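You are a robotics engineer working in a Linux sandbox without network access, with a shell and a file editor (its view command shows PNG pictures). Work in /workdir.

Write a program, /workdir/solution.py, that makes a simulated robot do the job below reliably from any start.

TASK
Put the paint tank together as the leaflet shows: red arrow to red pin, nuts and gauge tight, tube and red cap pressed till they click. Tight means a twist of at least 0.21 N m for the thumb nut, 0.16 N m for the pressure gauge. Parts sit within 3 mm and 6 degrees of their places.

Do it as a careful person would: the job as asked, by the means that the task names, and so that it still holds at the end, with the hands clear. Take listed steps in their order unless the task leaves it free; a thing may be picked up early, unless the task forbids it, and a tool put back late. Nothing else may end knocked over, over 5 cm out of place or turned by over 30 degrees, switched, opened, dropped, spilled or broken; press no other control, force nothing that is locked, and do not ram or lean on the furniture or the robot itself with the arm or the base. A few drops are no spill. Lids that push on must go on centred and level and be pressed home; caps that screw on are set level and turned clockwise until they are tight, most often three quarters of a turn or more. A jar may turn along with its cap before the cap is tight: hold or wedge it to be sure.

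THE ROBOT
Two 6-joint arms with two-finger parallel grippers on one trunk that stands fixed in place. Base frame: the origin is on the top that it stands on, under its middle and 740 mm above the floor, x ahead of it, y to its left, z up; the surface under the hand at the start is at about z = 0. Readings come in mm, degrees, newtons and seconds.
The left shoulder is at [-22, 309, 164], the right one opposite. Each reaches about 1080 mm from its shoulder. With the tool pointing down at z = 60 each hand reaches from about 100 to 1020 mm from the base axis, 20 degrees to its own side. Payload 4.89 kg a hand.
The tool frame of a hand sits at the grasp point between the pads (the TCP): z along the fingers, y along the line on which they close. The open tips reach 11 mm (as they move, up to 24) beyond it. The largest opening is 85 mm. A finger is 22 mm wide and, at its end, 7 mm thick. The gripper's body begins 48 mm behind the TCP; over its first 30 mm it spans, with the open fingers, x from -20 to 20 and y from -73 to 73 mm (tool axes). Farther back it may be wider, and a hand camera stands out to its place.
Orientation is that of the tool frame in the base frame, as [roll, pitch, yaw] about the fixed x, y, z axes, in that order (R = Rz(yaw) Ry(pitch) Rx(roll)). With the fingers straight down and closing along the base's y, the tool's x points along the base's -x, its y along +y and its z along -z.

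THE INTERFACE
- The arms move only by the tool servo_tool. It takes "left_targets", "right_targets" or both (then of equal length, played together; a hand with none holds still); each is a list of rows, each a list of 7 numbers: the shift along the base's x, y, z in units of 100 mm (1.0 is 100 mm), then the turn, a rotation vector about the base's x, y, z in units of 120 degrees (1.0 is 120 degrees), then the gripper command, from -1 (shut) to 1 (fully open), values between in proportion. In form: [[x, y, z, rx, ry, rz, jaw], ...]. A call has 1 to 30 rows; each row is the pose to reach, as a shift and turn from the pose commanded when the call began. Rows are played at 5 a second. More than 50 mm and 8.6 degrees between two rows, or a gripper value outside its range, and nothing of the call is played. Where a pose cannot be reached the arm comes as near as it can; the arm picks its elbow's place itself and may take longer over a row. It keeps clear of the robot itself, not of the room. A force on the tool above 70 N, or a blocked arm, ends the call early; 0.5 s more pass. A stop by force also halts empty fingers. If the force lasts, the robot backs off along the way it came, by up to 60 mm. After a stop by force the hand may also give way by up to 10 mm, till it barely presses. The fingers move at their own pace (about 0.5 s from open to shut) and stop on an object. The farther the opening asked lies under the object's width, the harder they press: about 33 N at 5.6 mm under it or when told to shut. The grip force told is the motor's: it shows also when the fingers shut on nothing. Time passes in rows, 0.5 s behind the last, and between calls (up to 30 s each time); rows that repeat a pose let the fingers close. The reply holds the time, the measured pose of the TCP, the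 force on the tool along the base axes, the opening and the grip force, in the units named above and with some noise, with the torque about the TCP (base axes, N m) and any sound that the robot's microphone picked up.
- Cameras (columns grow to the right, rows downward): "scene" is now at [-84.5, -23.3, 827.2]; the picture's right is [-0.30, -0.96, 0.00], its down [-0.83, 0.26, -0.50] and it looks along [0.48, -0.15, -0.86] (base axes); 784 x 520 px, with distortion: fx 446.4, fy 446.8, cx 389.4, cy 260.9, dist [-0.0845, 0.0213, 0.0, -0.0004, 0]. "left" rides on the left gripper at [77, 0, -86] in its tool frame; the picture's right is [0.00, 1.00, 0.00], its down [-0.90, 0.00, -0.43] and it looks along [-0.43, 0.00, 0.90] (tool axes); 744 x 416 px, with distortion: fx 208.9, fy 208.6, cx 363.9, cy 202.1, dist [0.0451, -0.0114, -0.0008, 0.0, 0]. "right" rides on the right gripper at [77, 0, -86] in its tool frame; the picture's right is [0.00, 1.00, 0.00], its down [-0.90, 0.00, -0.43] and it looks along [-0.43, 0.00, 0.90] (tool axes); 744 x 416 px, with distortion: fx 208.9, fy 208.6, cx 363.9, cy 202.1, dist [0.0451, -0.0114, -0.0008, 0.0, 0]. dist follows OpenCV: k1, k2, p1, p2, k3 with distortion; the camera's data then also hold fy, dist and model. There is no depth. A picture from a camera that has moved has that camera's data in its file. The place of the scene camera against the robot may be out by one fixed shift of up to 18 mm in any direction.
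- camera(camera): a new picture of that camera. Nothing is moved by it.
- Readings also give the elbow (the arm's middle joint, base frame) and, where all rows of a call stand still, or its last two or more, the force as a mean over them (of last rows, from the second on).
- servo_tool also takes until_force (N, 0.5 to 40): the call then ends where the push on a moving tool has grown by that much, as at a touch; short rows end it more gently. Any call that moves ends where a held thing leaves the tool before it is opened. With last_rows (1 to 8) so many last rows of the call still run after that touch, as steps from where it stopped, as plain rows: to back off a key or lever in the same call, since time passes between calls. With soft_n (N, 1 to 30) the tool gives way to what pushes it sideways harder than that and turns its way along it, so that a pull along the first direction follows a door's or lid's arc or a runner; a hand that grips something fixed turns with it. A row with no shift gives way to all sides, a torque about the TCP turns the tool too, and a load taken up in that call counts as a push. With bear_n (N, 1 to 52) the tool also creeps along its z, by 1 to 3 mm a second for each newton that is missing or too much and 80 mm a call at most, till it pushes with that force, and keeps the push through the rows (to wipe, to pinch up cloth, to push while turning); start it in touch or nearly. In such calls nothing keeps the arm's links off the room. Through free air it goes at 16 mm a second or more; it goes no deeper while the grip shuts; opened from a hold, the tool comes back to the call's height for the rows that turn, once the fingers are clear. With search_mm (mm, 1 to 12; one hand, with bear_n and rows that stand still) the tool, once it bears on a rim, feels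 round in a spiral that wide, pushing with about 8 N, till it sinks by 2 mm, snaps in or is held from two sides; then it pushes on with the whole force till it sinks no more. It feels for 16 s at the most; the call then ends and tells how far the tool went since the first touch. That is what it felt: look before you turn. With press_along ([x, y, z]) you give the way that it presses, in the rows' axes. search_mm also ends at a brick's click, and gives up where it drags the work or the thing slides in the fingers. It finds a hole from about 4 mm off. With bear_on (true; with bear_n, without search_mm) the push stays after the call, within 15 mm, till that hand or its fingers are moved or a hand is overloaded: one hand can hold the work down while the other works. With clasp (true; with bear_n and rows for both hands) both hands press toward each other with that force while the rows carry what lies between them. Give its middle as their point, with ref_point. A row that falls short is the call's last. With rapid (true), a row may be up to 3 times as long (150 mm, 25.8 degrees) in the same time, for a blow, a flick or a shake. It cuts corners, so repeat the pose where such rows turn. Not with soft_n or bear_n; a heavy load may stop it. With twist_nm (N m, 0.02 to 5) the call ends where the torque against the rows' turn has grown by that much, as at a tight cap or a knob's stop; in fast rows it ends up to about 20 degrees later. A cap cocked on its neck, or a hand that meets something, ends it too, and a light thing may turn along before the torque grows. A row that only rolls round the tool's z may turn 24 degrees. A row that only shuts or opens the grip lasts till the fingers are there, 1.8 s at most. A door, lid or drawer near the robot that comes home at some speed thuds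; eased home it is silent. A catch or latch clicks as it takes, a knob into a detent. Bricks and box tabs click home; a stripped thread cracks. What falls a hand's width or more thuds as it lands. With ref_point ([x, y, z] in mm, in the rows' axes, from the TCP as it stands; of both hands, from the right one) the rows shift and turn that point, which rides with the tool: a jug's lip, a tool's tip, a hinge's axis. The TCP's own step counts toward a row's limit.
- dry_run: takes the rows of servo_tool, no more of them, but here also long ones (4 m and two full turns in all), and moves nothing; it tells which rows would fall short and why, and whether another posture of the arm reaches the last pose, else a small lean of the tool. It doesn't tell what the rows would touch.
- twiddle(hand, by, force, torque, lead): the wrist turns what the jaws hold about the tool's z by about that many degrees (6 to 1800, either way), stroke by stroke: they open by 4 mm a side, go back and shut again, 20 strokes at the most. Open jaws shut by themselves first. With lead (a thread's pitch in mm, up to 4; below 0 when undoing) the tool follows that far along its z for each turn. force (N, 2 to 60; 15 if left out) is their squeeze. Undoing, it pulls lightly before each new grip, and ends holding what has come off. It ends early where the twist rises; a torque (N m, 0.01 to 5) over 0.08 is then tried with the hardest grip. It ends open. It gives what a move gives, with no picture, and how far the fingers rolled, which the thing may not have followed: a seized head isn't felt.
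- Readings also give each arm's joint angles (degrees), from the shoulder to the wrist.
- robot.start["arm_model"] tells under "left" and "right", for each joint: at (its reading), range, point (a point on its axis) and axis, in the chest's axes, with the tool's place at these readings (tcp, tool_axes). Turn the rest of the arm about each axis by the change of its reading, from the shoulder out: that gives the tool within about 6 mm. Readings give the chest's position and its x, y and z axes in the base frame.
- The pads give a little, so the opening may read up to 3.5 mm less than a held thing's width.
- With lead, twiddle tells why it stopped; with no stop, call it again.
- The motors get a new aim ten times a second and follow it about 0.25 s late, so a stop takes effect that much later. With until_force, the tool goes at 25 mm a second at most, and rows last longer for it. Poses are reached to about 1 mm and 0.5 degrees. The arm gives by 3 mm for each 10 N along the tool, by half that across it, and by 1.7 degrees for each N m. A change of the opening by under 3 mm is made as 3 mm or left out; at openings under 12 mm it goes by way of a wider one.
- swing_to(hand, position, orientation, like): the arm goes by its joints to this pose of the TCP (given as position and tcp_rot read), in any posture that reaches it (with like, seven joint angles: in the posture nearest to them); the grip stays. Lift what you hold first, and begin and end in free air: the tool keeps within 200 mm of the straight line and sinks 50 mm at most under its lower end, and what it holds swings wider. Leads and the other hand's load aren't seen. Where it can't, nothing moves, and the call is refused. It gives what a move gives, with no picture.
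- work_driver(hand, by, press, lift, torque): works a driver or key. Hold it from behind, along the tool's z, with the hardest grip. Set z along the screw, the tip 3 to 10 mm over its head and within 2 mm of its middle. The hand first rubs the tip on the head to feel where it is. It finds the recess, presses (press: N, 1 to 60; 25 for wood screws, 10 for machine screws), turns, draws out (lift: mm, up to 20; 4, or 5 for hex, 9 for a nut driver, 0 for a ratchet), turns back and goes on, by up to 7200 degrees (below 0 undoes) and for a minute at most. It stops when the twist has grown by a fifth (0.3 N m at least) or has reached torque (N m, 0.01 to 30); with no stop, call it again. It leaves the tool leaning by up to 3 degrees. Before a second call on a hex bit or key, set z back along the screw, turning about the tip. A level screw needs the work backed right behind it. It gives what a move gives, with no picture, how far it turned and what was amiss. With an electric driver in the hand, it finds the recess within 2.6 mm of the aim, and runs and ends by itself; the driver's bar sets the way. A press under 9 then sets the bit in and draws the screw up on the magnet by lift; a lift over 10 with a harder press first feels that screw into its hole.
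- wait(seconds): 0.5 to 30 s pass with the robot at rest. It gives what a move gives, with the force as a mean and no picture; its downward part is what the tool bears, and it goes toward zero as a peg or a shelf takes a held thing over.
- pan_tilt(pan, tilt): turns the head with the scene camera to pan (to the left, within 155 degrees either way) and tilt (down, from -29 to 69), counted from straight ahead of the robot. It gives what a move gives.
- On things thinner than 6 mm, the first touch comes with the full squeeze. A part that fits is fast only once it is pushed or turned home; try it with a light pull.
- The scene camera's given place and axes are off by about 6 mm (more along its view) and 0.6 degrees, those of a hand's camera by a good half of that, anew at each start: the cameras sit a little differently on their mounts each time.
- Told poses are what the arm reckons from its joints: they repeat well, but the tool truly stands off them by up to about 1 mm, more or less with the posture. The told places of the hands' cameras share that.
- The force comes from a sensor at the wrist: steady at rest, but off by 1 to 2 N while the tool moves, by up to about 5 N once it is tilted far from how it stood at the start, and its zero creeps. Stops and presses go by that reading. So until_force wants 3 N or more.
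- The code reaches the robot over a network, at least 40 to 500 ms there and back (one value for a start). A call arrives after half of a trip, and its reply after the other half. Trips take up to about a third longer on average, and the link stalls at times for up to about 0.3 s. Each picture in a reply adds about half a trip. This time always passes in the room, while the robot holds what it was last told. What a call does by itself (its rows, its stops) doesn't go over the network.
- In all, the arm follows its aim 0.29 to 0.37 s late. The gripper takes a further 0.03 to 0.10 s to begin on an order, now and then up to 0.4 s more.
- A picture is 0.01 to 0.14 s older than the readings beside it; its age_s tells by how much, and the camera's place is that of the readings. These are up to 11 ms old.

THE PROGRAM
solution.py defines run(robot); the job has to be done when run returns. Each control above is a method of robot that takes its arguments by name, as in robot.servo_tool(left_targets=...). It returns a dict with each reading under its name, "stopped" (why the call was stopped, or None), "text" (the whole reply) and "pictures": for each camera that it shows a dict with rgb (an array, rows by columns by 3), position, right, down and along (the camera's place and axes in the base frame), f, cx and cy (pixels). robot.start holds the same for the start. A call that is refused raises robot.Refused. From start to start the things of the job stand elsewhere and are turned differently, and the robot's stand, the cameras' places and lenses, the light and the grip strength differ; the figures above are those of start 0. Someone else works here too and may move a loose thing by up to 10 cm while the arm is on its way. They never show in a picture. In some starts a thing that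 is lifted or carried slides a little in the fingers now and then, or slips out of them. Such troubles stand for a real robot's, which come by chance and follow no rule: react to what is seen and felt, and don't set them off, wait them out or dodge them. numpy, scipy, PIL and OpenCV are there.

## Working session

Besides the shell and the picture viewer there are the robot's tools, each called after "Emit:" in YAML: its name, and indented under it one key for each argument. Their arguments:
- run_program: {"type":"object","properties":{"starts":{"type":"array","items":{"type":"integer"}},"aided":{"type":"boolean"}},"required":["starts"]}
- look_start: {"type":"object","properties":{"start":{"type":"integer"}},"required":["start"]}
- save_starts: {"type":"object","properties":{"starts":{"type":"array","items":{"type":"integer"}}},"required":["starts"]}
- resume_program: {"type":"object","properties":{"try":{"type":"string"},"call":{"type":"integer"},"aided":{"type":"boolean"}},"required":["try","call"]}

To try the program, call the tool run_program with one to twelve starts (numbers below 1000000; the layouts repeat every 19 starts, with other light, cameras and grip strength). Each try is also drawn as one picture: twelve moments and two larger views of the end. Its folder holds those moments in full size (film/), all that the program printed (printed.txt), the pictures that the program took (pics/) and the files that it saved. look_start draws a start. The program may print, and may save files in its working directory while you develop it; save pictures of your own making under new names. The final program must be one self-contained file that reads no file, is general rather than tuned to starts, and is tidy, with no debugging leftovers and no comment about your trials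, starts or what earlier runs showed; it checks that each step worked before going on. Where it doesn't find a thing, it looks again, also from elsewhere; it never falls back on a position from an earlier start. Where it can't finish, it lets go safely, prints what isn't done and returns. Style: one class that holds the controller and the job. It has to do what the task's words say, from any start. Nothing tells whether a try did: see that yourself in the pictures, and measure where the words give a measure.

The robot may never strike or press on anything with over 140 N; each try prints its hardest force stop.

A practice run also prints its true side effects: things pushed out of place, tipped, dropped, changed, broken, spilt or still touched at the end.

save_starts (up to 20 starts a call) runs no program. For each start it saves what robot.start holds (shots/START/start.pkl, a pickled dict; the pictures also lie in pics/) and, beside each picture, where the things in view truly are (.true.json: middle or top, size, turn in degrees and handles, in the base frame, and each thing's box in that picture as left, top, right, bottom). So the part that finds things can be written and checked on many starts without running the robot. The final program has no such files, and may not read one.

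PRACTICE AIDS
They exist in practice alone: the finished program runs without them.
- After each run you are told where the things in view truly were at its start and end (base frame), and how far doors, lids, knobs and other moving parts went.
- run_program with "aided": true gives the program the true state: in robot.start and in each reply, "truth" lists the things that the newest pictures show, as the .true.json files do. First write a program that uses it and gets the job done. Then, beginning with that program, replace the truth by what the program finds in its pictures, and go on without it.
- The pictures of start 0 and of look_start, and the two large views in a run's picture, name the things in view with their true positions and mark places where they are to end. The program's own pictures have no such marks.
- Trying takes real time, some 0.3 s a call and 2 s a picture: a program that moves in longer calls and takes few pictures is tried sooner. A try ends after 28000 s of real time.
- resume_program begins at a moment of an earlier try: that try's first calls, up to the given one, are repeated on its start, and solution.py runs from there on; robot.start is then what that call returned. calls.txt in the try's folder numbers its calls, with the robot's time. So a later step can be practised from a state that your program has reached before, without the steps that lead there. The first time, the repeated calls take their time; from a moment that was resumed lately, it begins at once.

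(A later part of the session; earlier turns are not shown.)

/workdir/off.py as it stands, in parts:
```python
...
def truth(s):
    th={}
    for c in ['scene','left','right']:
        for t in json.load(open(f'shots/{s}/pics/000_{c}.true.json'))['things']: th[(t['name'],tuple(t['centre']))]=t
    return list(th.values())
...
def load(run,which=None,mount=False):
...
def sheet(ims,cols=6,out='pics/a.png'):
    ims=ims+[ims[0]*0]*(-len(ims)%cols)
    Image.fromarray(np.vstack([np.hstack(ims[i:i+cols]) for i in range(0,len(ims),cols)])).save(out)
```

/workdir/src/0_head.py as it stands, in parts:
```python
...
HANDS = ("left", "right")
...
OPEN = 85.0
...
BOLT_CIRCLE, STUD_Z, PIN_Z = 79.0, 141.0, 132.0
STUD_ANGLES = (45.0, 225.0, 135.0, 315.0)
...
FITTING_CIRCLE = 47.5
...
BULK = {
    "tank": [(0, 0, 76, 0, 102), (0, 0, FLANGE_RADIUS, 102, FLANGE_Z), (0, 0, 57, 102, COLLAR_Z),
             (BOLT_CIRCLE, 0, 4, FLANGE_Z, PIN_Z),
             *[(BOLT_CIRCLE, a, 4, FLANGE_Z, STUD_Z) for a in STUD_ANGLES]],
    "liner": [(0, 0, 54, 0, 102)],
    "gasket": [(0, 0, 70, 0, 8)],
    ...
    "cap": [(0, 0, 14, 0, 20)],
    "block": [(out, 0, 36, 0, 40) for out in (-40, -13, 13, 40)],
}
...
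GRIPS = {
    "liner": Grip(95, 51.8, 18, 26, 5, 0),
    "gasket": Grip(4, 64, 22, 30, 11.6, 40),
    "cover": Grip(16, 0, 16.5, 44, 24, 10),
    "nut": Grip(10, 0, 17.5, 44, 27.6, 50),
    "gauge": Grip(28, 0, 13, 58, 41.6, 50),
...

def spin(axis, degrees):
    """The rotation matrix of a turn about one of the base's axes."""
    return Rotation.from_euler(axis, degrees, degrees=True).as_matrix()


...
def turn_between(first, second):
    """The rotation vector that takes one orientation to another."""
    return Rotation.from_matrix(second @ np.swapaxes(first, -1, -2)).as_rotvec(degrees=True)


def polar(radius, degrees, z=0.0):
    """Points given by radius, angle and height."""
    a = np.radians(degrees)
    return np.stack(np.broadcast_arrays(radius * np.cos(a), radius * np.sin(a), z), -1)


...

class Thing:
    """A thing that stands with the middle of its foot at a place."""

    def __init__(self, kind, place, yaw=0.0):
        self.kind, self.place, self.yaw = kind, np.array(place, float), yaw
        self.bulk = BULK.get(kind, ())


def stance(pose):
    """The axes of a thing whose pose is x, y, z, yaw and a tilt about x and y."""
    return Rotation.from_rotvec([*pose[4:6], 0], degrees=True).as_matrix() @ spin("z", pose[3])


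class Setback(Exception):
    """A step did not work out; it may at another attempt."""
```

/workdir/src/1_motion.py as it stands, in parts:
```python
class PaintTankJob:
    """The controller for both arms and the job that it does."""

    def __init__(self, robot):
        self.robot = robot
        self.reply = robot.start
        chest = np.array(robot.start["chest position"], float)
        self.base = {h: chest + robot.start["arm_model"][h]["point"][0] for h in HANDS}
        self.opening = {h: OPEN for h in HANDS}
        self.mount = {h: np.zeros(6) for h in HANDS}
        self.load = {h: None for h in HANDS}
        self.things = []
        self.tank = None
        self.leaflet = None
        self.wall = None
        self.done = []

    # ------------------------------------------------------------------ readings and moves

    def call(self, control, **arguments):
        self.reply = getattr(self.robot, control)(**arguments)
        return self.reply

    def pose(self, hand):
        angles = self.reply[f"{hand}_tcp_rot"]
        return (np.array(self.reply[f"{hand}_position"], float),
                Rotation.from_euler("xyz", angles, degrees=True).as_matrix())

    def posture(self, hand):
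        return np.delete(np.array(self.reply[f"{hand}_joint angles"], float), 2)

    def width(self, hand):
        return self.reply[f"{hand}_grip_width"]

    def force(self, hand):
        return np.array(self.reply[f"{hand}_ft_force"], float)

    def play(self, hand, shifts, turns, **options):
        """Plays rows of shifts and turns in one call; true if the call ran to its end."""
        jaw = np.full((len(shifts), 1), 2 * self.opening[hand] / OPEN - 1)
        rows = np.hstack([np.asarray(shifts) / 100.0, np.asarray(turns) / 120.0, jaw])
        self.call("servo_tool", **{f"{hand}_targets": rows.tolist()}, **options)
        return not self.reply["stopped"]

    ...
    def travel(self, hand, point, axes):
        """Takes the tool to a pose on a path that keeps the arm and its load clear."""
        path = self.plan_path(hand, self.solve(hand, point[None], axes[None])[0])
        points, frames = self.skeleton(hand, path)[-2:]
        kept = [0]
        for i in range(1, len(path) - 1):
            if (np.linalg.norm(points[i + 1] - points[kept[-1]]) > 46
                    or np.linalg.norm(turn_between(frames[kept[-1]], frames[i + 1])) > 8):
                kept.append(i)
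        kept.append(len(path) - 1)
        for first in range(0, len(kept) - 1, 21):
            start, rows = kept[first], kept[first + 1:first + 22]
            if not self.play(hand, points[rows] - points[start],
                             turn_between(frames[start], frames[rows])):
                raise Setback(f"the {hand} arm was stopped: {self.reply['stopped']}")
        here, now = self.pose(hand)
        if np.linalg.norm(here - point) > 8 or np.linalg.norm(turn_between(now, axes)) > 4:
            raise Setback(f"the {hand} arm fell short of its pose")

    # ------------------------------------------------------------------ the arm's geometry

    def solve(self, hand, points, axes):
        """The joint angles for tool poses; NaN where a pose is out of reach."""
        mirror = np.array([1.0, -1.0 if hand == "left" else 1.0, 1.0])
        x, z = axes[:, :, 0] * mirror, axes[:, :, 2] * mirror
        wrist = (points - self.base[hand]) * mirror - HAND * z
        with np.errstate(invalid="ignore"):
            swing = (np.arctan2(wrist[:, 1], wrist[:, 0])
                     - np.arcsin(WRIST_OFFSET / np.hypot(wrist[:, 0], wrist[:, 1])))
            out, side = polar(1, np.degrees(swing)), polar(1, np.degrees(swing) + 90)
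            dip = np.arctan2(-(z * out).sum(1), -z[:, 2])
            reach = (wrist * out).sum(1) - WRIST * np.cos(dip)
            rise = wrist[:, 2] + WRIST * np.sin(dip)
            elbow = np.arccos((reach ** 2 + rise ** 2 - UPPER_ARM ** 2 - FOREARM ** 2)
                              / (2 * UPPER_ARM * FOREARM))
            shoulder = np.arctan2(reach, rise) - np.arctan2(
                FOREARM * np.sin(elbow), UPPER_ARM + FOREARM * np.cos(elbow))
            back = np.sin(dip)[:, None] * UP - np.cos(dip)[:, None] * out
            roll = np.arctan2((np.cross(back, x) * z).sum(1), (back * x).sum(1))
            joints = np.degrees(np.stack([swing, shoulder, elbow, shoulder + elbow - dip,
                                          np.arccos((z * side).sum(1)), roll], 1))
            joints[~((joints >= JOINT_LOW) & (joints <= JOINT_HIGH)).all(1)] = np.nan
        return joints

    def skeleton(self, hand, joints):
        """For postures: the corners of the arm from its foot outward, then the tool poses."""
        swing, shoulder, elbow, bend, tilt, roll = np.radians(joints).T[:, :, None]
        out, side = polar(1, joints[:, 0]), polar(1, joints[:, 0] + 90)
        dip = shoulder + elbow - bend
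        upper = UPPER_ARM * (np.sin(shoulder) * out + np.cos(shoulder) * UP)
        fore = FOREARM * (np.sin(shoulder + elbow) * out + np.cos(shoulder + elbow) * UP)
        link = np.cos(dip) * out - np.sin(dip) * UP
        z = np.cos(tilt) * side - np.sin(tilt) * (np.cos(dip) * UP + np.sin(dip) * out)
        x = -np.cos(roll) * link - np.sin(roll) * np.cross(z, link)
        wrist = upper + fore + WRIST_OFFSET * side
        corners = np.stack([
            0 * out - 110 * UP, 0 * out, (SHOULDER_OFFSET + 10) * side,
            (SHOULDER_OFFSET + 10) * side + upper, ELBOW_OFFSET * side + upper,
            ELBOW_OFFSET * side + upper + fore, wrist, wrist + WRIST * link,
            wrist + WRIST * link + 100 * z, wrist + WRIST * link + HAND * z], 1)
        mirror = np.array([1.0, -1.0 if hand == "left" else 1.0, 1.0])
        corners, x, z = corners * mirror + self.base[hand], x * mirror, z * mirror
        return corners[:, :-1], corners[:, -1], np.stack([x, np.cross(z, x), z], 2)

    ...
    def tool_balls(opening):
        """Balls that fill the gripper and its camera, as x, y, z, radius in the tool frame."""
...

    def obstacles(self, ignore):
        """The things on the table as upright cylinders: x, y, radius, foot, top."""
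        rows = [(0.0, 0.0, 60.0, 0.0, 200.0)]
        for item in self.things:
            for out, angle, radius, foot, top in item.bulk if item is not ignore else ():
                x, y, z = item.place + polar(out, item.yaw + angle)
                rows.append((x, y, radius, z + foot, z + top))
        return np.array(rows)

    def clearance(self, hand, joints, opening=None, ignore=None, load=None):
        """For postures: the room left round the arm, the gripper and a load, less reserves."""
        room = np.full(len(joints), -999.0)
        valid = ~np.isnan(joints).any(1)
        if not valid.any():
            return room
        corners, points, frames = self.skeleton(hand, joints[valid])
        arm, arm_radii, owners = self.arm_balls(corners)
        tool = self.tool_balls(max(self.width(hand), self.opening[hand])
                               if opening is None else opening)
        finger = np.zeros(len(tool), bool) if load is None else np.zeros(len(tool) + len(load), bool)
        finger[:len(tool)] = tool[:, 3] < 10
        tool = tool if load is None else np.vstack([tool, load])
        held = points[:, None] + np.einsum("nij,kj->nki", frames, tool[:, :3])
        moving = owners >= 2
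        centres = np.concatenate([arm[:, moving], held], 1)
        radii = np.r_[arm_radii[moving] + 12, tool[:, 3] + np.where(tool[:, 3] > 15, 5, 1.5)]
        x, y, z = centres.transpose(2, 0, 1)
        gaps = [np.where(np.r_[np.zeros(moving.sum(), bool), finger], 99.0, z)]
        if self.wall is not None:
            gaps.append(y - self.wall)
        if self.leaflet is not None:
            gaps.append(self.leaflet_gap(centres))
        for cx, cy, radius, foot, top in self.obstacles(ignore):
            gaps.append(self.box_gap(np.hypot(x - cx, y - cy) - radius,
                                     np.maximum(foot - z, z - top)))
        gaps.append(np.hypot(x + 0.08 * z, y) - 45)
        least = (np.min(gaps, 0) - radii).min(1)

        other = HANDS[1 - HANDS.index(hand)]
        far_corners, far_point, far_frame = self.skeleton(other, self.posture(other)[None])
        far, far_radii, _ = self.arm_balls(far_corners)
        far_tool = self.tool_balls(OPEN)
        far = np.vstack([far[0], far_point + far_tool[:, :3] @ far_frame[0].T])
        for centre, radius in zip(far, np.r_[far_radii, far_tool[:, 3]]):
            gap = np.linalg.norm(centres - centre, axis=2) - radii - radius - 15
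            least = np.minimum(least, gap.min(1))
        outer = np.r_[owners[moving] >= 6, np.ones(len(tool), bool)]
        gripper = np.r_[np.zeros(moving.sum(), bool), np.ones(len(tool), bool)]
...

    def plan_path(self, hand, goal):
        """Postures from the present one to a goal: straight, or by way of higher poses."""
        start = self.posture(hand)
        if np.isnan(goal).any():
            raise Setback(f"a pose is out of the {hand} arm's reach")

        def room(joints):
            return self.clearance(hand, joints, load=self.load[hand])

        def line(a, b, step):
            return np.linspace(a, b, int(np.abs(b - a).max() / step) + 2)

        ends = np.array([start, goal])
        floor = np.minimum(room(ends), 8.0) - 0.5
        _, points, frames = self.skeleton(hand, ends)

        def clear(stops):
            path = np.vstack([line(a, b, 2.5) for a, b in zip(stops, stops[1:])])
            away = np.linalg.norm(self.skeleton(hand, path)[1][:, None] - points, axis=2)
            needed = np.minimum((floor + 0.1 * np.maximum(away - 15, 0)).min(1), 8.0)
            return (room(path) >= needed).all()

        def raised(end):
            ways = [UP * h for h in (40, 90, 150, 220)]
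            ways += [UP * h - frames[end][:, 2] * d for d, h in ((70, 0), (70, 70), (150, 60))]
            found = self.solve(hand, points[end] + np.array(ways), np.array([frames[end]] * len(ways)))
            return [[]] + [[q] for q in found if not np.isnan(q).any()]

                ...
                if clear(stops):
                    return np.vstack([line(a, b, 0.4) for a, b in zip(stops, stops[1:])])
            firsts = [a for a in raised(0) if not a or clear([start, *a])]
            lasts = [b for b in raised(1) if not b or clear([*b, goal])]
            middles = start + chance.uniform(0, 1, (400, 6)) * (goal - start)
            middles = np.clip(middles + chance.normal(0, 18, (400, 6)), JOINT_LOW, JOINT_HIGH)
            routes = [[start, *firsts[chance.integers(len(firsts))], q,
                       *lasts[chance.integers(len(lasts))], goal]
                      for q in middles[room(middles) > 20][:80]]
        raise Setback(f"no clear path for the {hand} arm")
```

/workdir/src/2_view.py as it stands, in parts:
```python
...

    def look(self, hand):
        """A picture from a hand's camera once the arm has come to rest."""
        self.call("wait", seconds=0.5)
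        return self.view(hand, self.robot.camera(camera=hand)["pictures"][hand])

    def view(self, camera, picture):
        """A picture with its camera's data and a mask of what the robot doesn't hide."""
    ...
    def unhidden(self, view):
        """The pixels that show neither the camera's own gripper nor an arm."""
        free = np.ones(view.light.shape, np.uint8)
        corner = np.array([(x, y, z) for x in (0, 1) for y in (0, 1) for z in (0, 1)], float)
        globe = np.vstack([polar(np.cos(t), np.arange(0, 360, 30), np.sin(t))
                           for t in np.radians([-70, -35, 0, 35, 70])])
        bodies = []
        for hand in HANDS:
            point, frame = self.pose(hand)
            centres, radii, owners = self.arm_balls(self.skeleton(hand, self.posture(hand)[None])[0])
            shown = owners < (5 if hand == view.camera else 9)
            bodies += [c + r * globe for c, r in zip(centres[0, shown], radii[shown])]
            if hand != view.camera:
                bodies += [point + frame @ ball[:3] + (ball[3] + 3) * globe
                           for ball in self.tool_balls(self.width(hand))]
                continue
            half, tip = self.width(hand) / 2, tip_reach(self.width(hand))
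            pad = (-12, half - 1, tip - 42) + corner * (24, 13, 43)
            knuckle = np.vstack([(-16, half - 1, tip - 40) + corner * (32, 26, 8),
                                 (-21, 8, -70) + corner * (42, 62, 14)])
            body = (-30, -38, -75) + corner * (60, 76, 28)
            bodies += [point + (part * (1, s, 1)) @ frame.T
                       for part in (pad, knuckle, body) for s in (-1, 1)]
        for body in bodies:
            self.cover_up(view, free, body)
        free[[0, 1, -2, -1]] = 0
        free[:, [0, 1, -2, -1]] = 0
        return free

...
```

View /workdir/start0/pics/000_scene.png

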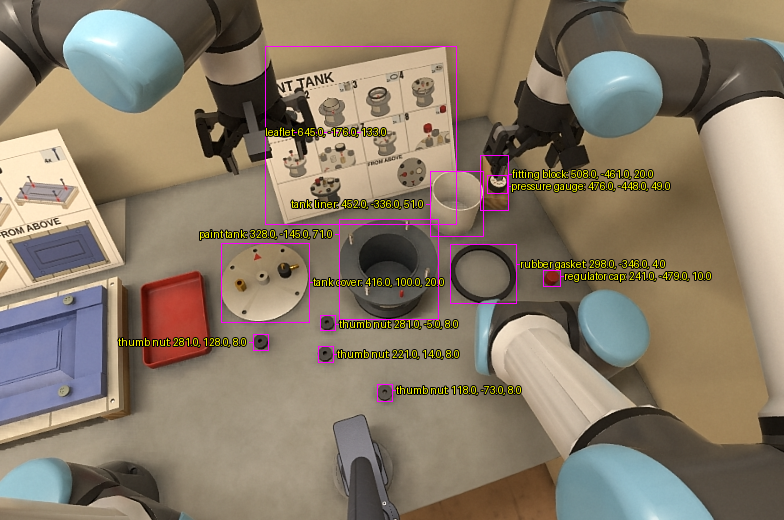

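```bash
cd /workdir && cat lib.py | head -120; python3 - <<'E'
from off import *
for s in range(19):
    T=truth(s); tk=[t for t in T if 'paint tank' in t['name']][0]
    print(s, ' '.join('%s(%d,%d%s)'%(t['name'].split()[-1][:5],t['centre'][0],t['centre'][1],',%d'%t['yaw'] if any(k in t['name'] for k in('block','tank')) else '') for t in sorted(T,key=lambda t:t['name']) if any(k in t['name'] for k in ('tank','gasket','nut','gauge','tube','cap','block'))))
print(json.dumps(truth(0)[0]))
print([t for t in truth(0) if 'block' in t['name']])
E
```

```text
import numpy as np
from scipy.spatial.transform import Rotation as Rot, Slerp
DOWN=np.diag([-1.,1,-1])
def rz(a): return Rot.from_euler('z',a,degrees=True).as_matrix()
def ry(a): return Rot.from_euler('y',a,degrees=True).as_matrix()
def rx(a): return Rot.from_euler('x',a,degrees=True).as_matrix()
def tool(yaw,lean=0): return rz(yaw)@ry(-lean)@DOWN
class Bot:
    def __init__(s,robot):
        s.robot=robot; s.r=robot.start; s.jaw={h:(-1. if s.r[h+'_grip_force']>5 else min(1.,s.r[h+'_grip_width']/42.5-1)) for h in ('left','right')}
    def call(s,name,**k):
        s.r=getattr(s.robot,name)(**k); return s.r
    def pose(s,h):
        return np.array(s.r[h+'_position'],float),Rot.from_euler('xyz',s.r[h+'_tcp_rot'],degrees=True).as_matrix()
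    def show(s,h,tag=''):
        r=s.r; print(tag,'t',r['time_s'],r[h+'_position'],r[h+'_tcp_rot'],'F',r[h+'_ft_force'],'T',r[h+'_wrist_torque'],'w',r[h+'_grip_width'],r[h+'_grip_force'],[l[:260] for l in r['text'].split('\n') if not l.startswith(('left_','right_','left joints','right joints','chest','head','time_s','stopped in row'))])
    def shift(s,h,d,rv=(0,0,0),w=None,step=40,astep=8,hold=0,**k):
        if w is not None: s.jaw[h]=w/42.5-1
        d=np.array(d,float); rv=np.array(rv,float)
        n=max(1,int(np.ceil(max(np.linalg.norm(d)/step,np.linalg.norm(rv)/astep))))
        done=0
        while done<n:
            m=min(30-hold,n-done)
            rows=[[*map(float,d*i/n/100),*map(float,rv*i/n/120),float(s.jaw[h])] for i in range(1,m+1)]
            done+=m
            if done==n: rows+=[rows[-1]]*hold
            s.call('servo_tool',**{h+'_targets':rows},**k)
            if s.r['stopped']: print('STOP',s.r['stopped'][:200].replace('the commanded pose now lies on the row\'s line, as far along as the tool got','')); break
        return s.r
    def go(s,h,p,R=None,**k):
        p0,R0=s.pose(h)
        rv=np.zeros(3) if R is None else Rot.from_matrix(R@R0.T).as_rotvec(degrees=True)
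        return s.shift(h,np.array(p)-p0,rv,**k)
    def swing(s,h,p,R,**k):
        return s.call('swing_to',hand=h,position=list(map(float,p)),orientation=list(map(float,Rot.from_matrix(R).as_euler('xyz',degrees=True))),**k)
    def grip(s,h,w): return s.shift(h,(0,0,0),w=w)
    def pic(s,h):
        s.call('wait',seconds=.5); return s.robot.camera(camera=h)
    def truth(s,*names,cam='scene'):
        r=s.robot.camera(camera=cam)
        for t in r.get('truth',{}).get('things',[]) if isinstance(r.get('truth'),dict) else r.get('truth',[]):
            if any(n in t['name'] for n in names): print('   TRUE',*[v for k,v in t.items() if k not in('box','size')]); s.last=np.array(t['centre'])
0 block(508,-461,-113) tank(328,-145,-90) tube(541,-475) gauge(476,-448) cap(241,-479) gaske(298,-346) cover(416,100,95) liner(452,-336,-94) nut(118,-73) nut(221,14) nut(281,128) nut(281,-5)
1 block(467,-495,-103) tank(328,-145,-90) tube(501,-503) gauge(433,-488) cap(121,-272) gaske(313,-331) cover(373,95,-89) liner(458,-338,-90) nut(460,-67) nut(199,-110) nut(156,178) nut(474,-175)
2 block(442,-567,-84) tank(328,-245,-90) tube(476,-563) gauge(407,-571) cap(152,-312) gaske(303,-440) cover(415,-34,-84) liner(455,-434,-105) nut(468,-225) nut(499,-174) nut(265,-3) nut(451,-171)
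3 block(524,-459,-117) tank(328,-145,-90) tube(555,-474) gauge(493,-443) cap(147,-118) gaske(275,-350) cover(433,75,-90) liner(460,-328,-91) nut(291,131) nut(181,-64) nut(474,-103) nut(197,23)
4 block(431,-474,-87) tank(328,-145,-90) tube(466,-472) gauge(396,-476) cap(428,-538) gaske(233,-414) cover(409,109,-89) liner(433,-350,-67) nut(471,-94) nut(499,-180) nut(121,-38) nut(229,143)
5 block(389,-641,-96) tank(328,-345,-90) tube(424,-645) gauge(354,-637) cap(606,-640) gaske(103,-569) cover(424,-117,-98) liner(444,-519,-103) nut(148,-133) nut(230,60) nut(280,-130) nut(469,-306)
6 tank(328,-445,-90) tube(450,-794) gauge(380,-799) cap(621,-704) gaske(182,-705) cover(436,-225,-91) liner(394,-621,-100) nut(283,-240) nut(292,-124) nut(176,-347) nut(260,-296)
7 block(495,-459,-89) tank(328,-145,-90) tube(530,-458) gauge(460,-459) cap(359,-430) gaske(246,-377) cover(433,75,-90) liner(470,-317,-91) nut(160,18) nut(278,55) nut(511,-191) nut(233,-7)
8 block(493,-638,-94) tank(328,-345,-90) tube(528,-641) gauge(458,-636) cap(499,-401) gaske(172,-647) cover(427,-113,-83) liner(455,-535,-92) nut(204,-138) nut(222,-214) nut(158,-63) nut(286,-211)
9 block(471,-443,-104) tank(328,-145,-90) tube(505,-452) gauge(437,-434) cap(203,-484) gaske(286,-345) cover(412,89,-95) liner(469,-317,-85) nut(140,134) nut(501,-119) nut(188,17) nut(117,11)
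10 block(482,-480,-92) tank(328,-145,-90) tube(517,-481) gauge(447,-478) cap(185,-495) gaske(235,-358) cover(361,87,108) liner(461,-354,84) nut(124,-124) nut(131,46) nut(473,-235) nut(488,-98)
11 block(536,-749,-62) tank(328,-445,-90) tube(567,-733) gauge(505,-765) cap(331,-751) gaske(202,-688) cover(428,-230,-92) liner(436,-618,-89) nut(492,-483) nut(195,-339) nut(82,-255) nut(302,-311)
12 block(493,-484,-77) tank(328,-145,-90) tube(527,-476) gauge(459,-492) cap(323,-508) gaske(234,-373) cover(433,75,-90) liner(460,-331,-83) nut(164,125) nut(202,7) nut(261,112) nut(309,123)
13 block(371,-675,-71) tank(328,-345,-90) tube(404,-664) gauge(338,-686) gaske(287,-530) cover(425,-128,-91) liner(447,-539,-89) nut(201,-188) nut(77,-106) nut(192,-411) nut(257,-106)
14 block(427,-660,-83) tank(328,-345,-90) tube(462,-656) gauge(392,-664) cap(504,-389) gaske(211,-571) cover(421,-109,-93) liner(450,-529,-177) nut(159,-206) nut(488,-243) nut(193,-379) nut(170,-127)
15 tank(328,-445,-90) tube(435,-795) gauge(368,-776) cap(605,-786) gaske(189,-640) cover(379,-203,-94) liner(466,-648,-79) nut(454,-482) nut(132,-222) nut(202,-482) nut(176,-301)
16 block(441,-470,-89) tank(328,-145,-90) tube(476,-469) gauge(406,-470) cap(632,-478) gaske(213,-342) cover(411,78,-81) liner(454,-326,-84) nut(481,-145) nut(273,88) nut(149,150) nut(177,-134)
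17 block(508,-448,-84) tank(328,-145,-90) tube(543,-445) gauge(473,-452) cap(237,-455) gaske(266,-333) cover(433,75,-90) liner(454,-323,-88) nut(247,53) nut(306,3) nut(171,123) nut(271,158)
18 block(548,-437,-91) tank(328,-145,-90) tube(583,-438) gauge(513,-437) cap(640,-500) gaske(249,-361) cover(410,71,177) liner(452,-330,-94) nut(487,-187) nut(136,69) nut(150,-103) nut(245,112)
{"name": "tank liner", "centre": [452.0, -336.0, 51.0], "size": [107.0, 107.0, 102.0], "yaw": -94.0, "tilt": 0, "foot_top_z": [0.0, 102.0], "box": [346, 191, 408, 264]}
[{'name': 'fitting block', 'centre': [508.0, -461.0, 20.0], 'size': [56.0, 130.0, 40.0], 'yaw': -113.0, 'tilt': 0, 'foot_top_z': [0.0, 40.0], 'box': [294, 207, 339, 270]}]
```

```bash
cd /workdir && ls runs/014_start0 runs/014_start0/pics | head -60; tail -40 runs/014_start0/printed.txt; tail -30 runs/014_start0/calls.txt | cut -c1-200
```

```text
runs/014_start0:
calls.txt
film
film.png
pics
printed.txt
solution.py

runs/014_start0/pics:
150_right.json
150_right.png
155_right.json
155_right.png
158_right.json
158_right.png
160_right.json
160_right.png
162_right.json
162_right.png
164_right.json
164_right.png
167_right.json
167_right.png
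170_right.json
170_right.png
174_left.json
174_left.png
177_left.json
177_left.png
179_right.json
179_right.png
181_left.json
181_left.png
183_right.json
183_right.png
186_left.json
186_left.png
188_right.json
188_right.png
193_right.json
193_right.png
202_right.json
202_right.png
tube grip t 408.9 [540.6, -469.9, 147.8] [179.8, -22.2, -89.9] F [0.6, -0.3, 1.4] T [0.14, 0.09, -0.03] w 18.0 32.4 []
   TRUE pickup tube [540.0, -475.0, 77.0] -112.0 0 [4.0, 150.0]
   TRUE pickup tube [541.0, -475.0, 127.0] -113.0 0 [54.0, 200.0]
   TRUE pickup tube [440.0, -385.0, 259.0] -113.0 0 [186.0, 332.0]
   TRUE tank cover [327.0, -144.0, 140.0] -90.0 0 [120.0, 161.0]
   TRUE pickup tube [327.0, -144.0, 223.0] -115.0 0 [150.0, 297.0]
peck (0, 0) t 424.6 [327.9, -139.2, 281.7] [179.9, -22.2, -89.9] F [0.4, 0.0, 0.9] T [0.14, 0.04, 0.0] w 17.6 33.2 []
   TRUE pickup tube [327.0, -144.0, 210.0] -115.0 0 [137.0, 283.0]
STOP stopped in row 24 (right hand): the force on the tool changed by as much as was asked; 
tube down t 431.3 [327.5, -138.7, 172.3] [179.8, -22.1, -89.9] F [-1.5, 1.3, 2.0] T [0.17, 0.08, -0.01] w 17.6 32.9 []
   TRUE pickup tube [327.0, -144.0, 101.0] -115.0 0 [28.0, 174.0]
   TRUE pickup tube [327.0, -144.0, 99.0] -116.0 0 [26.0, 172.0]
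STOP stopped in row 13 (right hand): the force on the tool changed by as much as was asked; 
touch t 444.6 [327.1, -144.3, 195.8] [180.0, 0.2, -90.0] F [0.1, -0.3, 2.1] T [0.01, 0.02, 0.02] w 0.0 22.2 []
press t 445.9 [327.1, -144.3, 195.6] [-179.9, 0.2, -90.0] F [-0.4, -0.5, 5.6] T [-0.01, 0.03, 0.02] w 0.0 23.2 []
press t 447.2 [327.3, -144.2, 195.4] [-179.9, 0.2, -90.0] F [-1.4, -1.0, 11.0] T [-0.04, 0.07, 0.02] w 0.0 22.7 []
press t 448.5 [327.8, -144.0, 195.1] [-179.9, 0.2, -90.0] F [-1.8, -1.2, 16.0] T [-0.05, 0.15, 0.02] w 0.0 23.3 []
press t 449.8 [327.0, -144.7, 194.5] [-179.9, 0.2, -90.0] F [-4.0, -2.1, 19.4] T [-0.08, 0.1, 0.02] w 0.0 23.4 ['heard: snap']
   TRUE tank cover [327.0, -144.0, 140.0] -90.0 0 [120.0, 161.0]
   TRUE pickup tube [327.0, -144.0, 98.0] -116.0 0 [24.0, 171.0]
146 419.9 s swing_to
147 420.9 s wait
148 421.0 s camera
149 421.9 s servo_tool
150 424.6 s servo_tool
151 424.7 s camera
152 425.9 s wait
153 425.9 s camera
154 431.3 s servo_tool
155 431.4 s camera
156 432.5 s wait
157 432.6 s camera
158 433.7 s servo_tool
159 434.8 s servo_tool
160 434.9 s camera
161 436.0 s wait
162 436.1 s camera
163 437.6 s servo_tool
164 438.9 s servo_tool
165 440.0 s wait
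166 440.1 s camera
167 441.4 s servo_tool
168 444.6 s servo_tool
169 445.9 s servo_tool
170 447.2 s servo_tool
171 448.5 s servo_tool
172 449.8 s servo_tool
173 450.9 s servo_tool
174 452.0 s wait
175 452.1 s camera
```

```bash
cd /workdir && python3 - <<'E'
from off import *
import glob
ims=[]
for run in ['runs/015_start6']:
    J,V=load(run)
    ims=[cv2.putText(v.rgb.copy(),str(v.n),(5,20),0,.7,(0,255,0),2) for v in V if v.camera=='right']
    sheet(ims[:8],2)
E
```

```text
(no output)
```

View /workdir/pics/a.png

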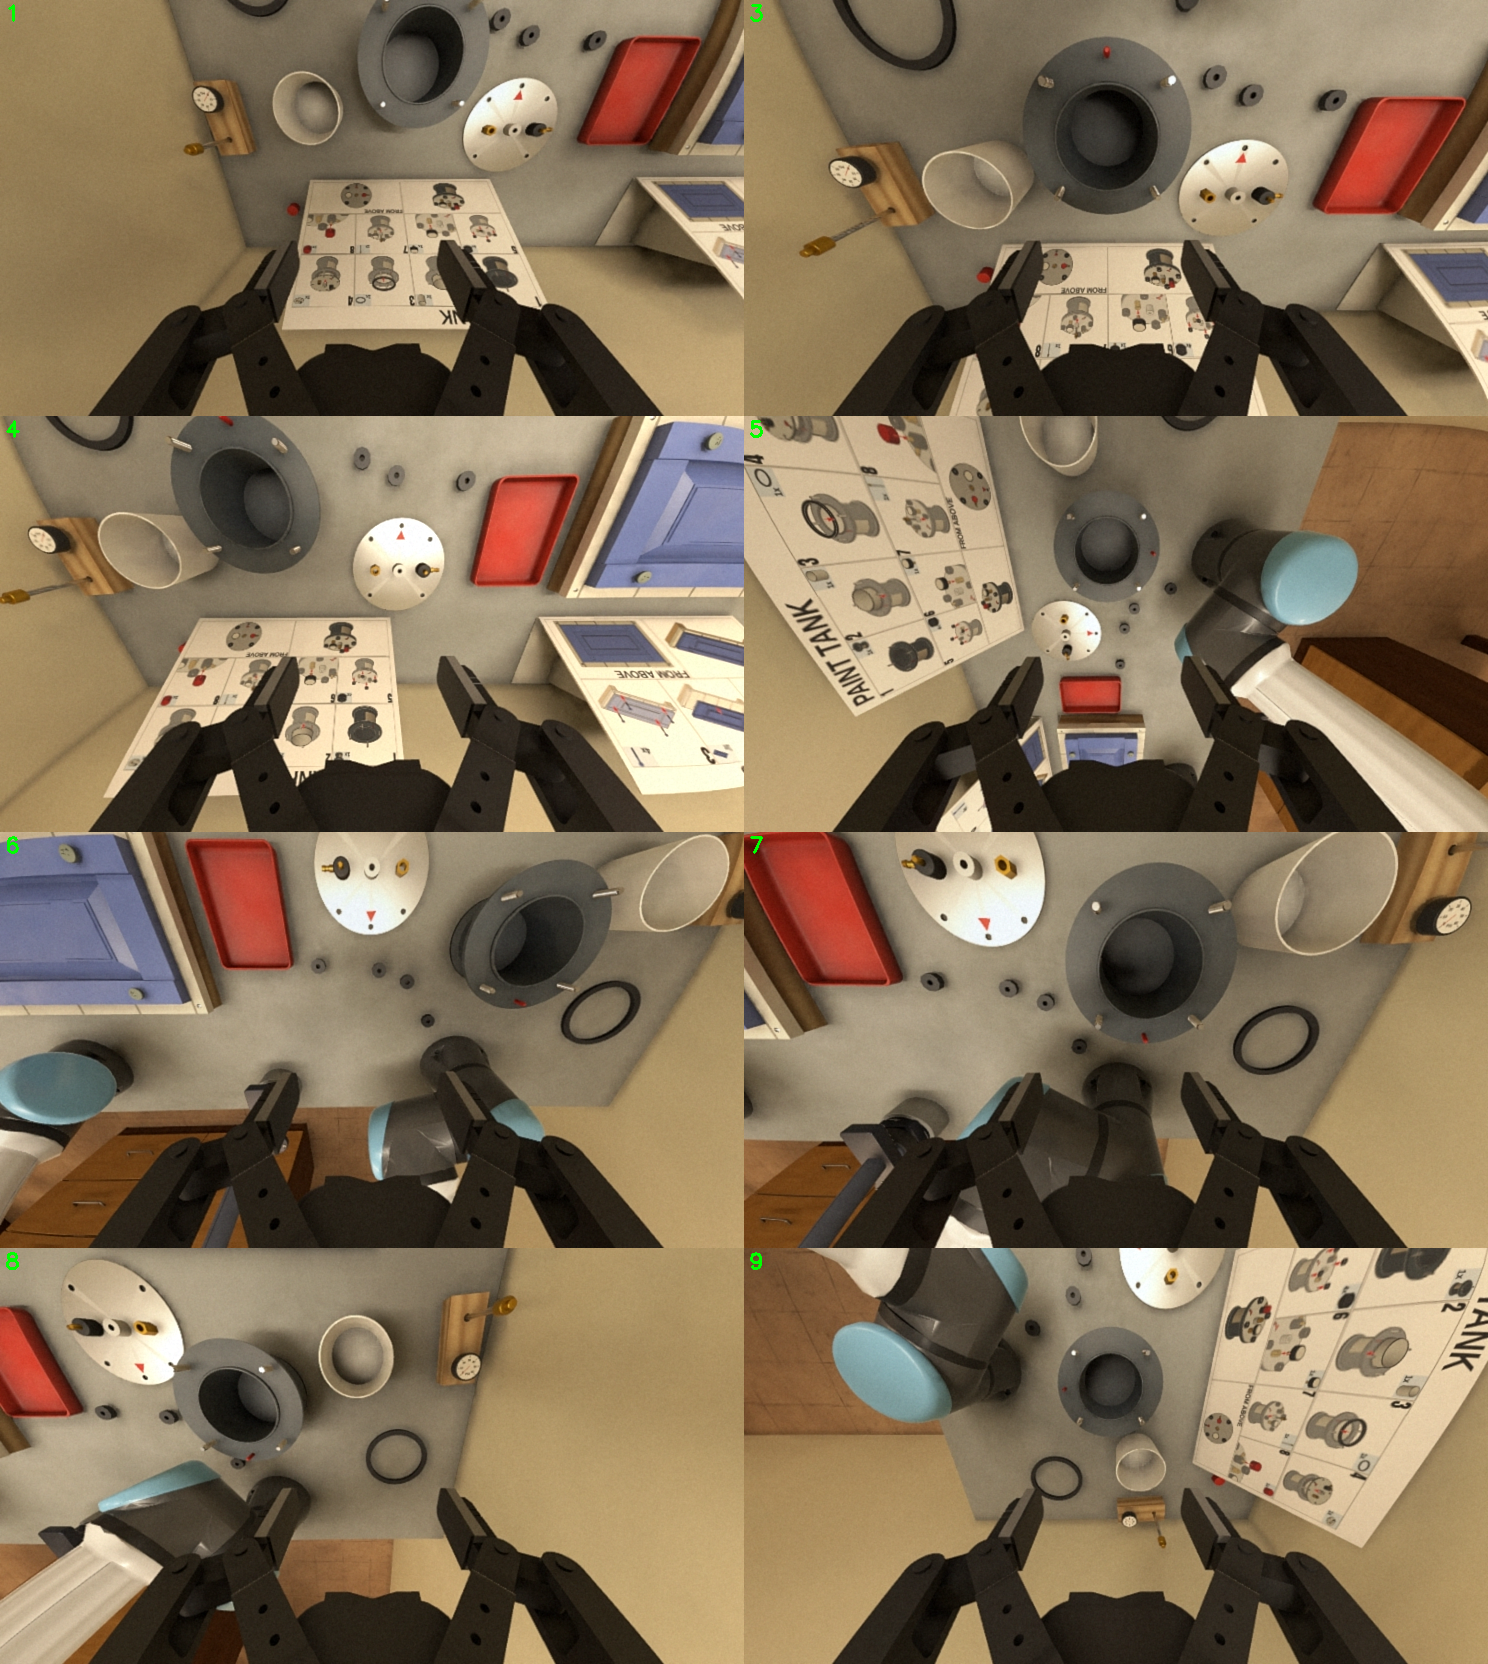

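```bash
cd /workdir && cp -r src src_old && python3 - <<'E'
import re
h=open('src/0_head.py').read()
h=h.replace('''    "block": [(out, 0, 36, 0, 40) for out in (-40, -13, 13, 40)],''','''    "block": [*[(out, 0, 28, 0, 40) for out in (-37, -18, 0, 18, 37)],
              *[(58, angle, 11, 0, 40) for angle in (18, -18, 162, -162)]],''')
h=h.replace('''

def spin(axis''','''# The leaflet's steps: a part, and the radius and angle of its spot on the tank.
STEPS = [("liner", (0, 0)), ("gasket", (0, 0)), ("cover", (0, 0)),
         *[("nut", (BOLT_CIRCLE, angle)) for angle in STUD_ANGLES],
         ("gauge", (FITTING_CIRCLE, 90)), ("tube", (0, 0)), ("cap", (FITTING_CIRCLE, -90))]
# The pitch of a part's thread, and the twist in N m that it is turned to.
THREADS = {"nut": (1.25, 0.3), "gauge": (1.5, 0.22)}
ATTEMPTS = 5


def spin(axis''',1)
i=h.index('\n\n\n\nclass Thing')
h=h[:i]+'''

def stance(pose):
    """The axes of a thing whose pose is x, y, z, yaw and a tilt about x and y."""
    return Rotation.from_rotvec([*pose[4:6], 0], degrees=True).as_matrix() @ spin("z", pose[3])


def tool_pose(hold, place, yaw):
    """The pose of the tool that has a hold on a part which stands at a place."""
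    turn = spin("z", yaw)
    return place + turn @ hold[0], turn @ hold[1]


class Thing:
    """A thing with the middle of its foot at a place; once fitted it has a spot on the tank."""

    def __init__(self, kind, place, yaw=0.0):
        self.kind, self.place, self.yaw = kind, np.array(place, float), yaw
        self.bulk = BULK.get(kind, ())
        self.spot = None


class Setback(Exception):
    """A step did not work out; it may at another attempt."""


'''
open('src/0_head.py','w').write(h.replace('\n\n\n\ndef stance','\n\n\ndef stance'))

m=open('src/1_motion.py').read()
head=m[:m.index('class PaintTankJob')]
m=m[m.index('class PaintTankJob'):]
a=m.index('    def __init__'); b=m.index("    # ------------------------------------------------------------------ the arm's geometry")
m=m[:a]+'''    def __init__(self, robot):
        self.robot = robot
        self.reply = robot.start
        chest = np.array(robot.start["chest position"], float)
        self.base = {h: chest + robot.start["arm_model"][h]["point"][0] for h in HANDS}
        self.mount = {h: np.zeros(6) for h in HANDS}
        self.hand = "right"
        self.opening = OPEN
        self.held = self.hold = None
        self.snapped = False
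        self.things = []
        self.tank = self.block = self.leaflet = self.wall = None
        self.steps = list(STEPS)

    # ------------------------------------------------------------------ readings and moves

    def call(self, control, **arguments):
        self.reply = getattr(self.robot, control)(**arguments)
        self.snapped |= any(line.startswith("heard") and ("snap" in line or "click" in line)
                            for line in self.reply["text"].splitlines())

    def reading(self, name, hand=None):
        return np.array(self.reply[f"{hand or self.hand}_{name}"], float)

    def pose(self, hand=None):
        axes = Rotation.from_euler("xyz", self.reading("tcp_rot", hand), degrees=True).as_matrix()
        return self.reading("position", hand), axes

    def posture(self, hand=None):
        return np.delete(self.reading("joint angles", hand), 2)

    def width(self, hand=None):
        return float(self.reading("grip_width", hand))

    def play(self, shifts, turns, **options):
        """Plays rows of shifts and turns in one call; true if the call ran to its end."""
        jaw = np.full((len(shifts), 1), 2 * self.opening / OPEN - 1)
        rows = np.hstack([np.asarray(shifts) / 100.0, np.asarray(turns) / 120.0, jaw])
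        self.call("servo_tool", **{f"{self.hand}_targets": rows.tolist()}, **options)
        if self.held and abs(self.width() - GRIPS[self.held.kind].width) > 4:
            raise Setback(f"the {self.held.kind} has left the fingers")
        return not self.reply["stopped"]

    def shift(self, by, turn=(0, 0, 0), step=30.0, **options):
        """Moves the tool along a straight line; true if nothing stopped it."""
        count = max(1, int(np.ceil(max(np.linalg.norm(by) / step, np.linalg.norm(turn) / 8))))
        for first in range(0, count, 30):
            share = np.arange(1, min(30, count - first) + 1)[:, None] / count
            if not self.play(share * by, share * turn, **options):
                return False
        return True

    def move(self, point, axes, **options):
        """Moves the tool straight to a pose; true if nothing stopped it."""
        here, now = self.pose()
        return self.shift(point - here, turn_between(now, axes), **options)

    def set_fingers(self, opening):
        self.opening = float(opening)
        self.shift(np.zeros(3))

    def travel(self, point, axes):
        """Takes the tool to a pose on a path that keeps the arm and its load clear."""
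        points, frames = self.skeleton(self.plan_path(self.solve(point[None], axes[None])[0]))[1:]
        kept = [0]
        for i in range(1, len(points) - 1):
            if (np.linalg.norm(points[i + 1] - points[kept[-1]]) > 46
                    or np.linalg.norm(turn_between(frames[kept[-1]], frames[i + 1])) > 8):
                kept.append(i)
        kept.append(len(points) - 1)
        for first in range(0, len(kept) - 1, 21):
            start, rows = kept[first], kept[first + 1:first + 22]
            if not self.play(points[rows] - points[start], turn_between(frames[start], frames[rows])):
                raise Setback(f"the arm was stopped: {self.reply['stopped']}")
        here, now = self.pose()
        if np.linalg.norm(here - point) > 8 or np.linalg.norm(turn_between(now, axes)) > 4:
            raise Setback("the arm fell short of its pose")

'''+m[b:]
m=m.replace('def solve(self, hand, points, axes):','def solve(self, points, axes):').replace('''-1.0 if hand == "left" else 1.0, 1.0])
        x, z =''','''-1.0 if self.hand == "left" else 1.0, 1.0])
        x, z =''').replace('(points - self.base[hand]) * mirror','(points - self.base[self.hand]) * mirror')
m=m.replace('def skeleton(self, hand, joints):','def skeleton(self, joints, hand=None):').replace('''        swing, shoulder, elbow, bend''','''        hand = hand or self.hand
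        swing, shoulder, elbow, bend''')
m=m.replace('def clearance(self, hand, joints, opening=None, ignore=None, load=None):','def clearance(self, joints, opening=None, ignore=None):')
m=m.replace('self.skeleton(hand, joints[valid])','self.skeleton(joints[valid])')
m=m.replace('''        tool = self.tool_balls(max(self.width(hand), self.opening[hand])
                               if opening is None else opening)
        finger = np.zeros(len(tool), bool) if load is None else np.zeros(len(tool) + len(load), bool)
        finger[:len(tool)] = tool[:, 3] < 10
        tool = tool if load is None else np.vstack([tool, load])
''','''        tool = self.tool_balls(max(self.width(), self.opening) if opening is None else opening)
        finger = tool[:, 3] < 10
        if self.held and ignore is not self.held:
            tool = np.vstack([tool, self.load_balls()])
            finger = np.r_[finger, np.zeros(len(tool) - len(finger), bool)]
''')
m=m.replace('HANDS.index(hand)','HANDS.index(self.hand)').replace('self.skeleton(other, self.posture(other)[None])','self.skeleton(self.posture(other)[None], other)')
m=m.replace('''    def obstacles(self''','''    def load_balls(self):
        """Small balls on the outside of the held part, in the tool frame."""
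        points = np.vstack([
            polar(out, angle) + polar(radius, np.linspace(0, 360, 4 + int(radius / 3))[1:], z)
            for out, angle, radius, foot, top in self.held.bulk
            for z in np.linspace(foot, top, 2 + int((top - foot) / 25))])
        return np.c_[(points - self.hold[0]) @ self.hold[1], np.full(len(points), 2.0)]

    def obstacles(self''')
m=m.replace('def plan_path(self, hand, goal):','def plan_path(self, goal):').replace('self.posture(hand)\n','self.posture()\n').replace('''f"a pose is out of the {hand} arm's reach"''','''"a pose is out of the arm's reach"''')
m=m.replace('''        def room(joints):
            return self.clearance(hand, joints, load=self.load[hand])

''','').replace('room(ends)','self.clearance(ends)').replace('room(path)','self.clearance(path)').replace('room(middles)','self.clearance(middles)')
m=m.replace('self.skeleton(hand, ends)','self.skeleton(ends)').replace('self.skeleton(hand, path)','self.skeleton(path)').replace('self.solve(hand, points[end]','self.solve(points[end]').replace('f"no clear path for the {hand} arm"','"no clear path for the arm"')
open('src/1_motion.py','w').write(m)

v=open('src/2_view.py').read()
v=v.replace('''    def look(self, hand):
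        """A picture from a hand's camera once the arm has come to rest."""
        self.call("wait", seconds=0.5)
        return self.view(hand, self.robot.camera(camera=hand)["pictures"][hand])''','''    def look(self, camera=None):
        """A picture, by default from the hand's camera, once the robot has come to rest."""
        camera = camera or self.hand
        self.call("wait", seconds=0.5)
        return self.view(camera, self.robot.camera(camera=camera)["pictures"][camera])''')
v=v.replace('self.skeleton(hand, self.posture(hand)[None])[0])','self.skeleton(self.posture(hand)[None], hand)[0])')
open('src/2_view.py','w').write(v)
E
cat src/0_head.py | tail -45; grep -n "hand" src/1_motion.py | head -40
```

```text
def bearing(vector):
    """The direction of a vector as seen from above."""
    return float(np.degrees(np.arctan2(vector[1], vector[0])))


def apart(a, b):
    """The distance between two points as seen from above."""
    return float(np.hypot(a[0] - b[0], a[1] - b[1]))


def wrap(degrees):
    """The same angle between -180 and 180."""
    return (degrees + 180.0) % 360.0 - 180.0


def tip_reach(opening):
    """How far the fingertips stand beyond the TCP at an opening."""
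    return float(np.interp(opening, [0, 28, 50, 70, OPEN], [24.3, 24.2, 21.4, 16.5, 11.0]))


def stance(pose):
    """The axes of a thing whose pose is x, y, z, yaw and a tilt about x and y."""
    return Rotation.from_rotvec([*pose[4:6], 0], degrees=True).as_matrix() @ spin("z", pose[3])


def tool_pose(hold, place, yaw):
    """The pose of the tool that has a hold on a part which stands at a place."""
    turn = spin("z", yaw)
    return place + turn @ hold[0], turn @ hold[1]


class Thing:
    """A thing with the middle of its foot at a place; once fitted it has a spot on the tank."""

    def __init__(self, kind, place, yaw=0.0):
        self.kind, self.place, self.yaw = kind, np.array(place, float), yaw
        self.bulk = BULK.get(kind, ())
        self.spot = None


class Setback(Exception):
    """A step did not work out; it may at another attempt."""


10:        self.hand = "right"
25:    def reading(self, name, hand=None):
26:        return np.array(self.reply[f"{hand or self.hand}_{name}"], float)
28:    def pose(self, hand=None):
29:        axes = Rotation.from_euler("xyz", self.reading("tcp_rot", hand), degrees=True).as_matrix()
30:        return self.reading("position", hand), axes
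32:    def posture(self, hand=None):
33:        return np.delete(self.reading("joint angles", hand), 2)
35:    def width(self, hand=None):
36:        return float(self.reading("grip_width", hand))
42:        self.call("servo_tool", **{f"{self.hand}_targets": rows.tolist()}, **options)
86:        mirror = np.array([1.0, -1.0 if self.hand == "left" else 1.0, 1.0])
88:        wrist = (points - self.base[self.hand]) * mirror - HAND * z
107:    def skeleton(self, joints, hand=None):
109:        hand = hand or self.hand
124:        mirror = np.array([1.0, -1.0 if hand == "left" else 1.0, 1.0])
125:        corners, x, z = corners * mirror + self.base[hand], x * mirror, z * mirror
197:        other = HANDS[1 - HANDS.index(self.hand)]
```

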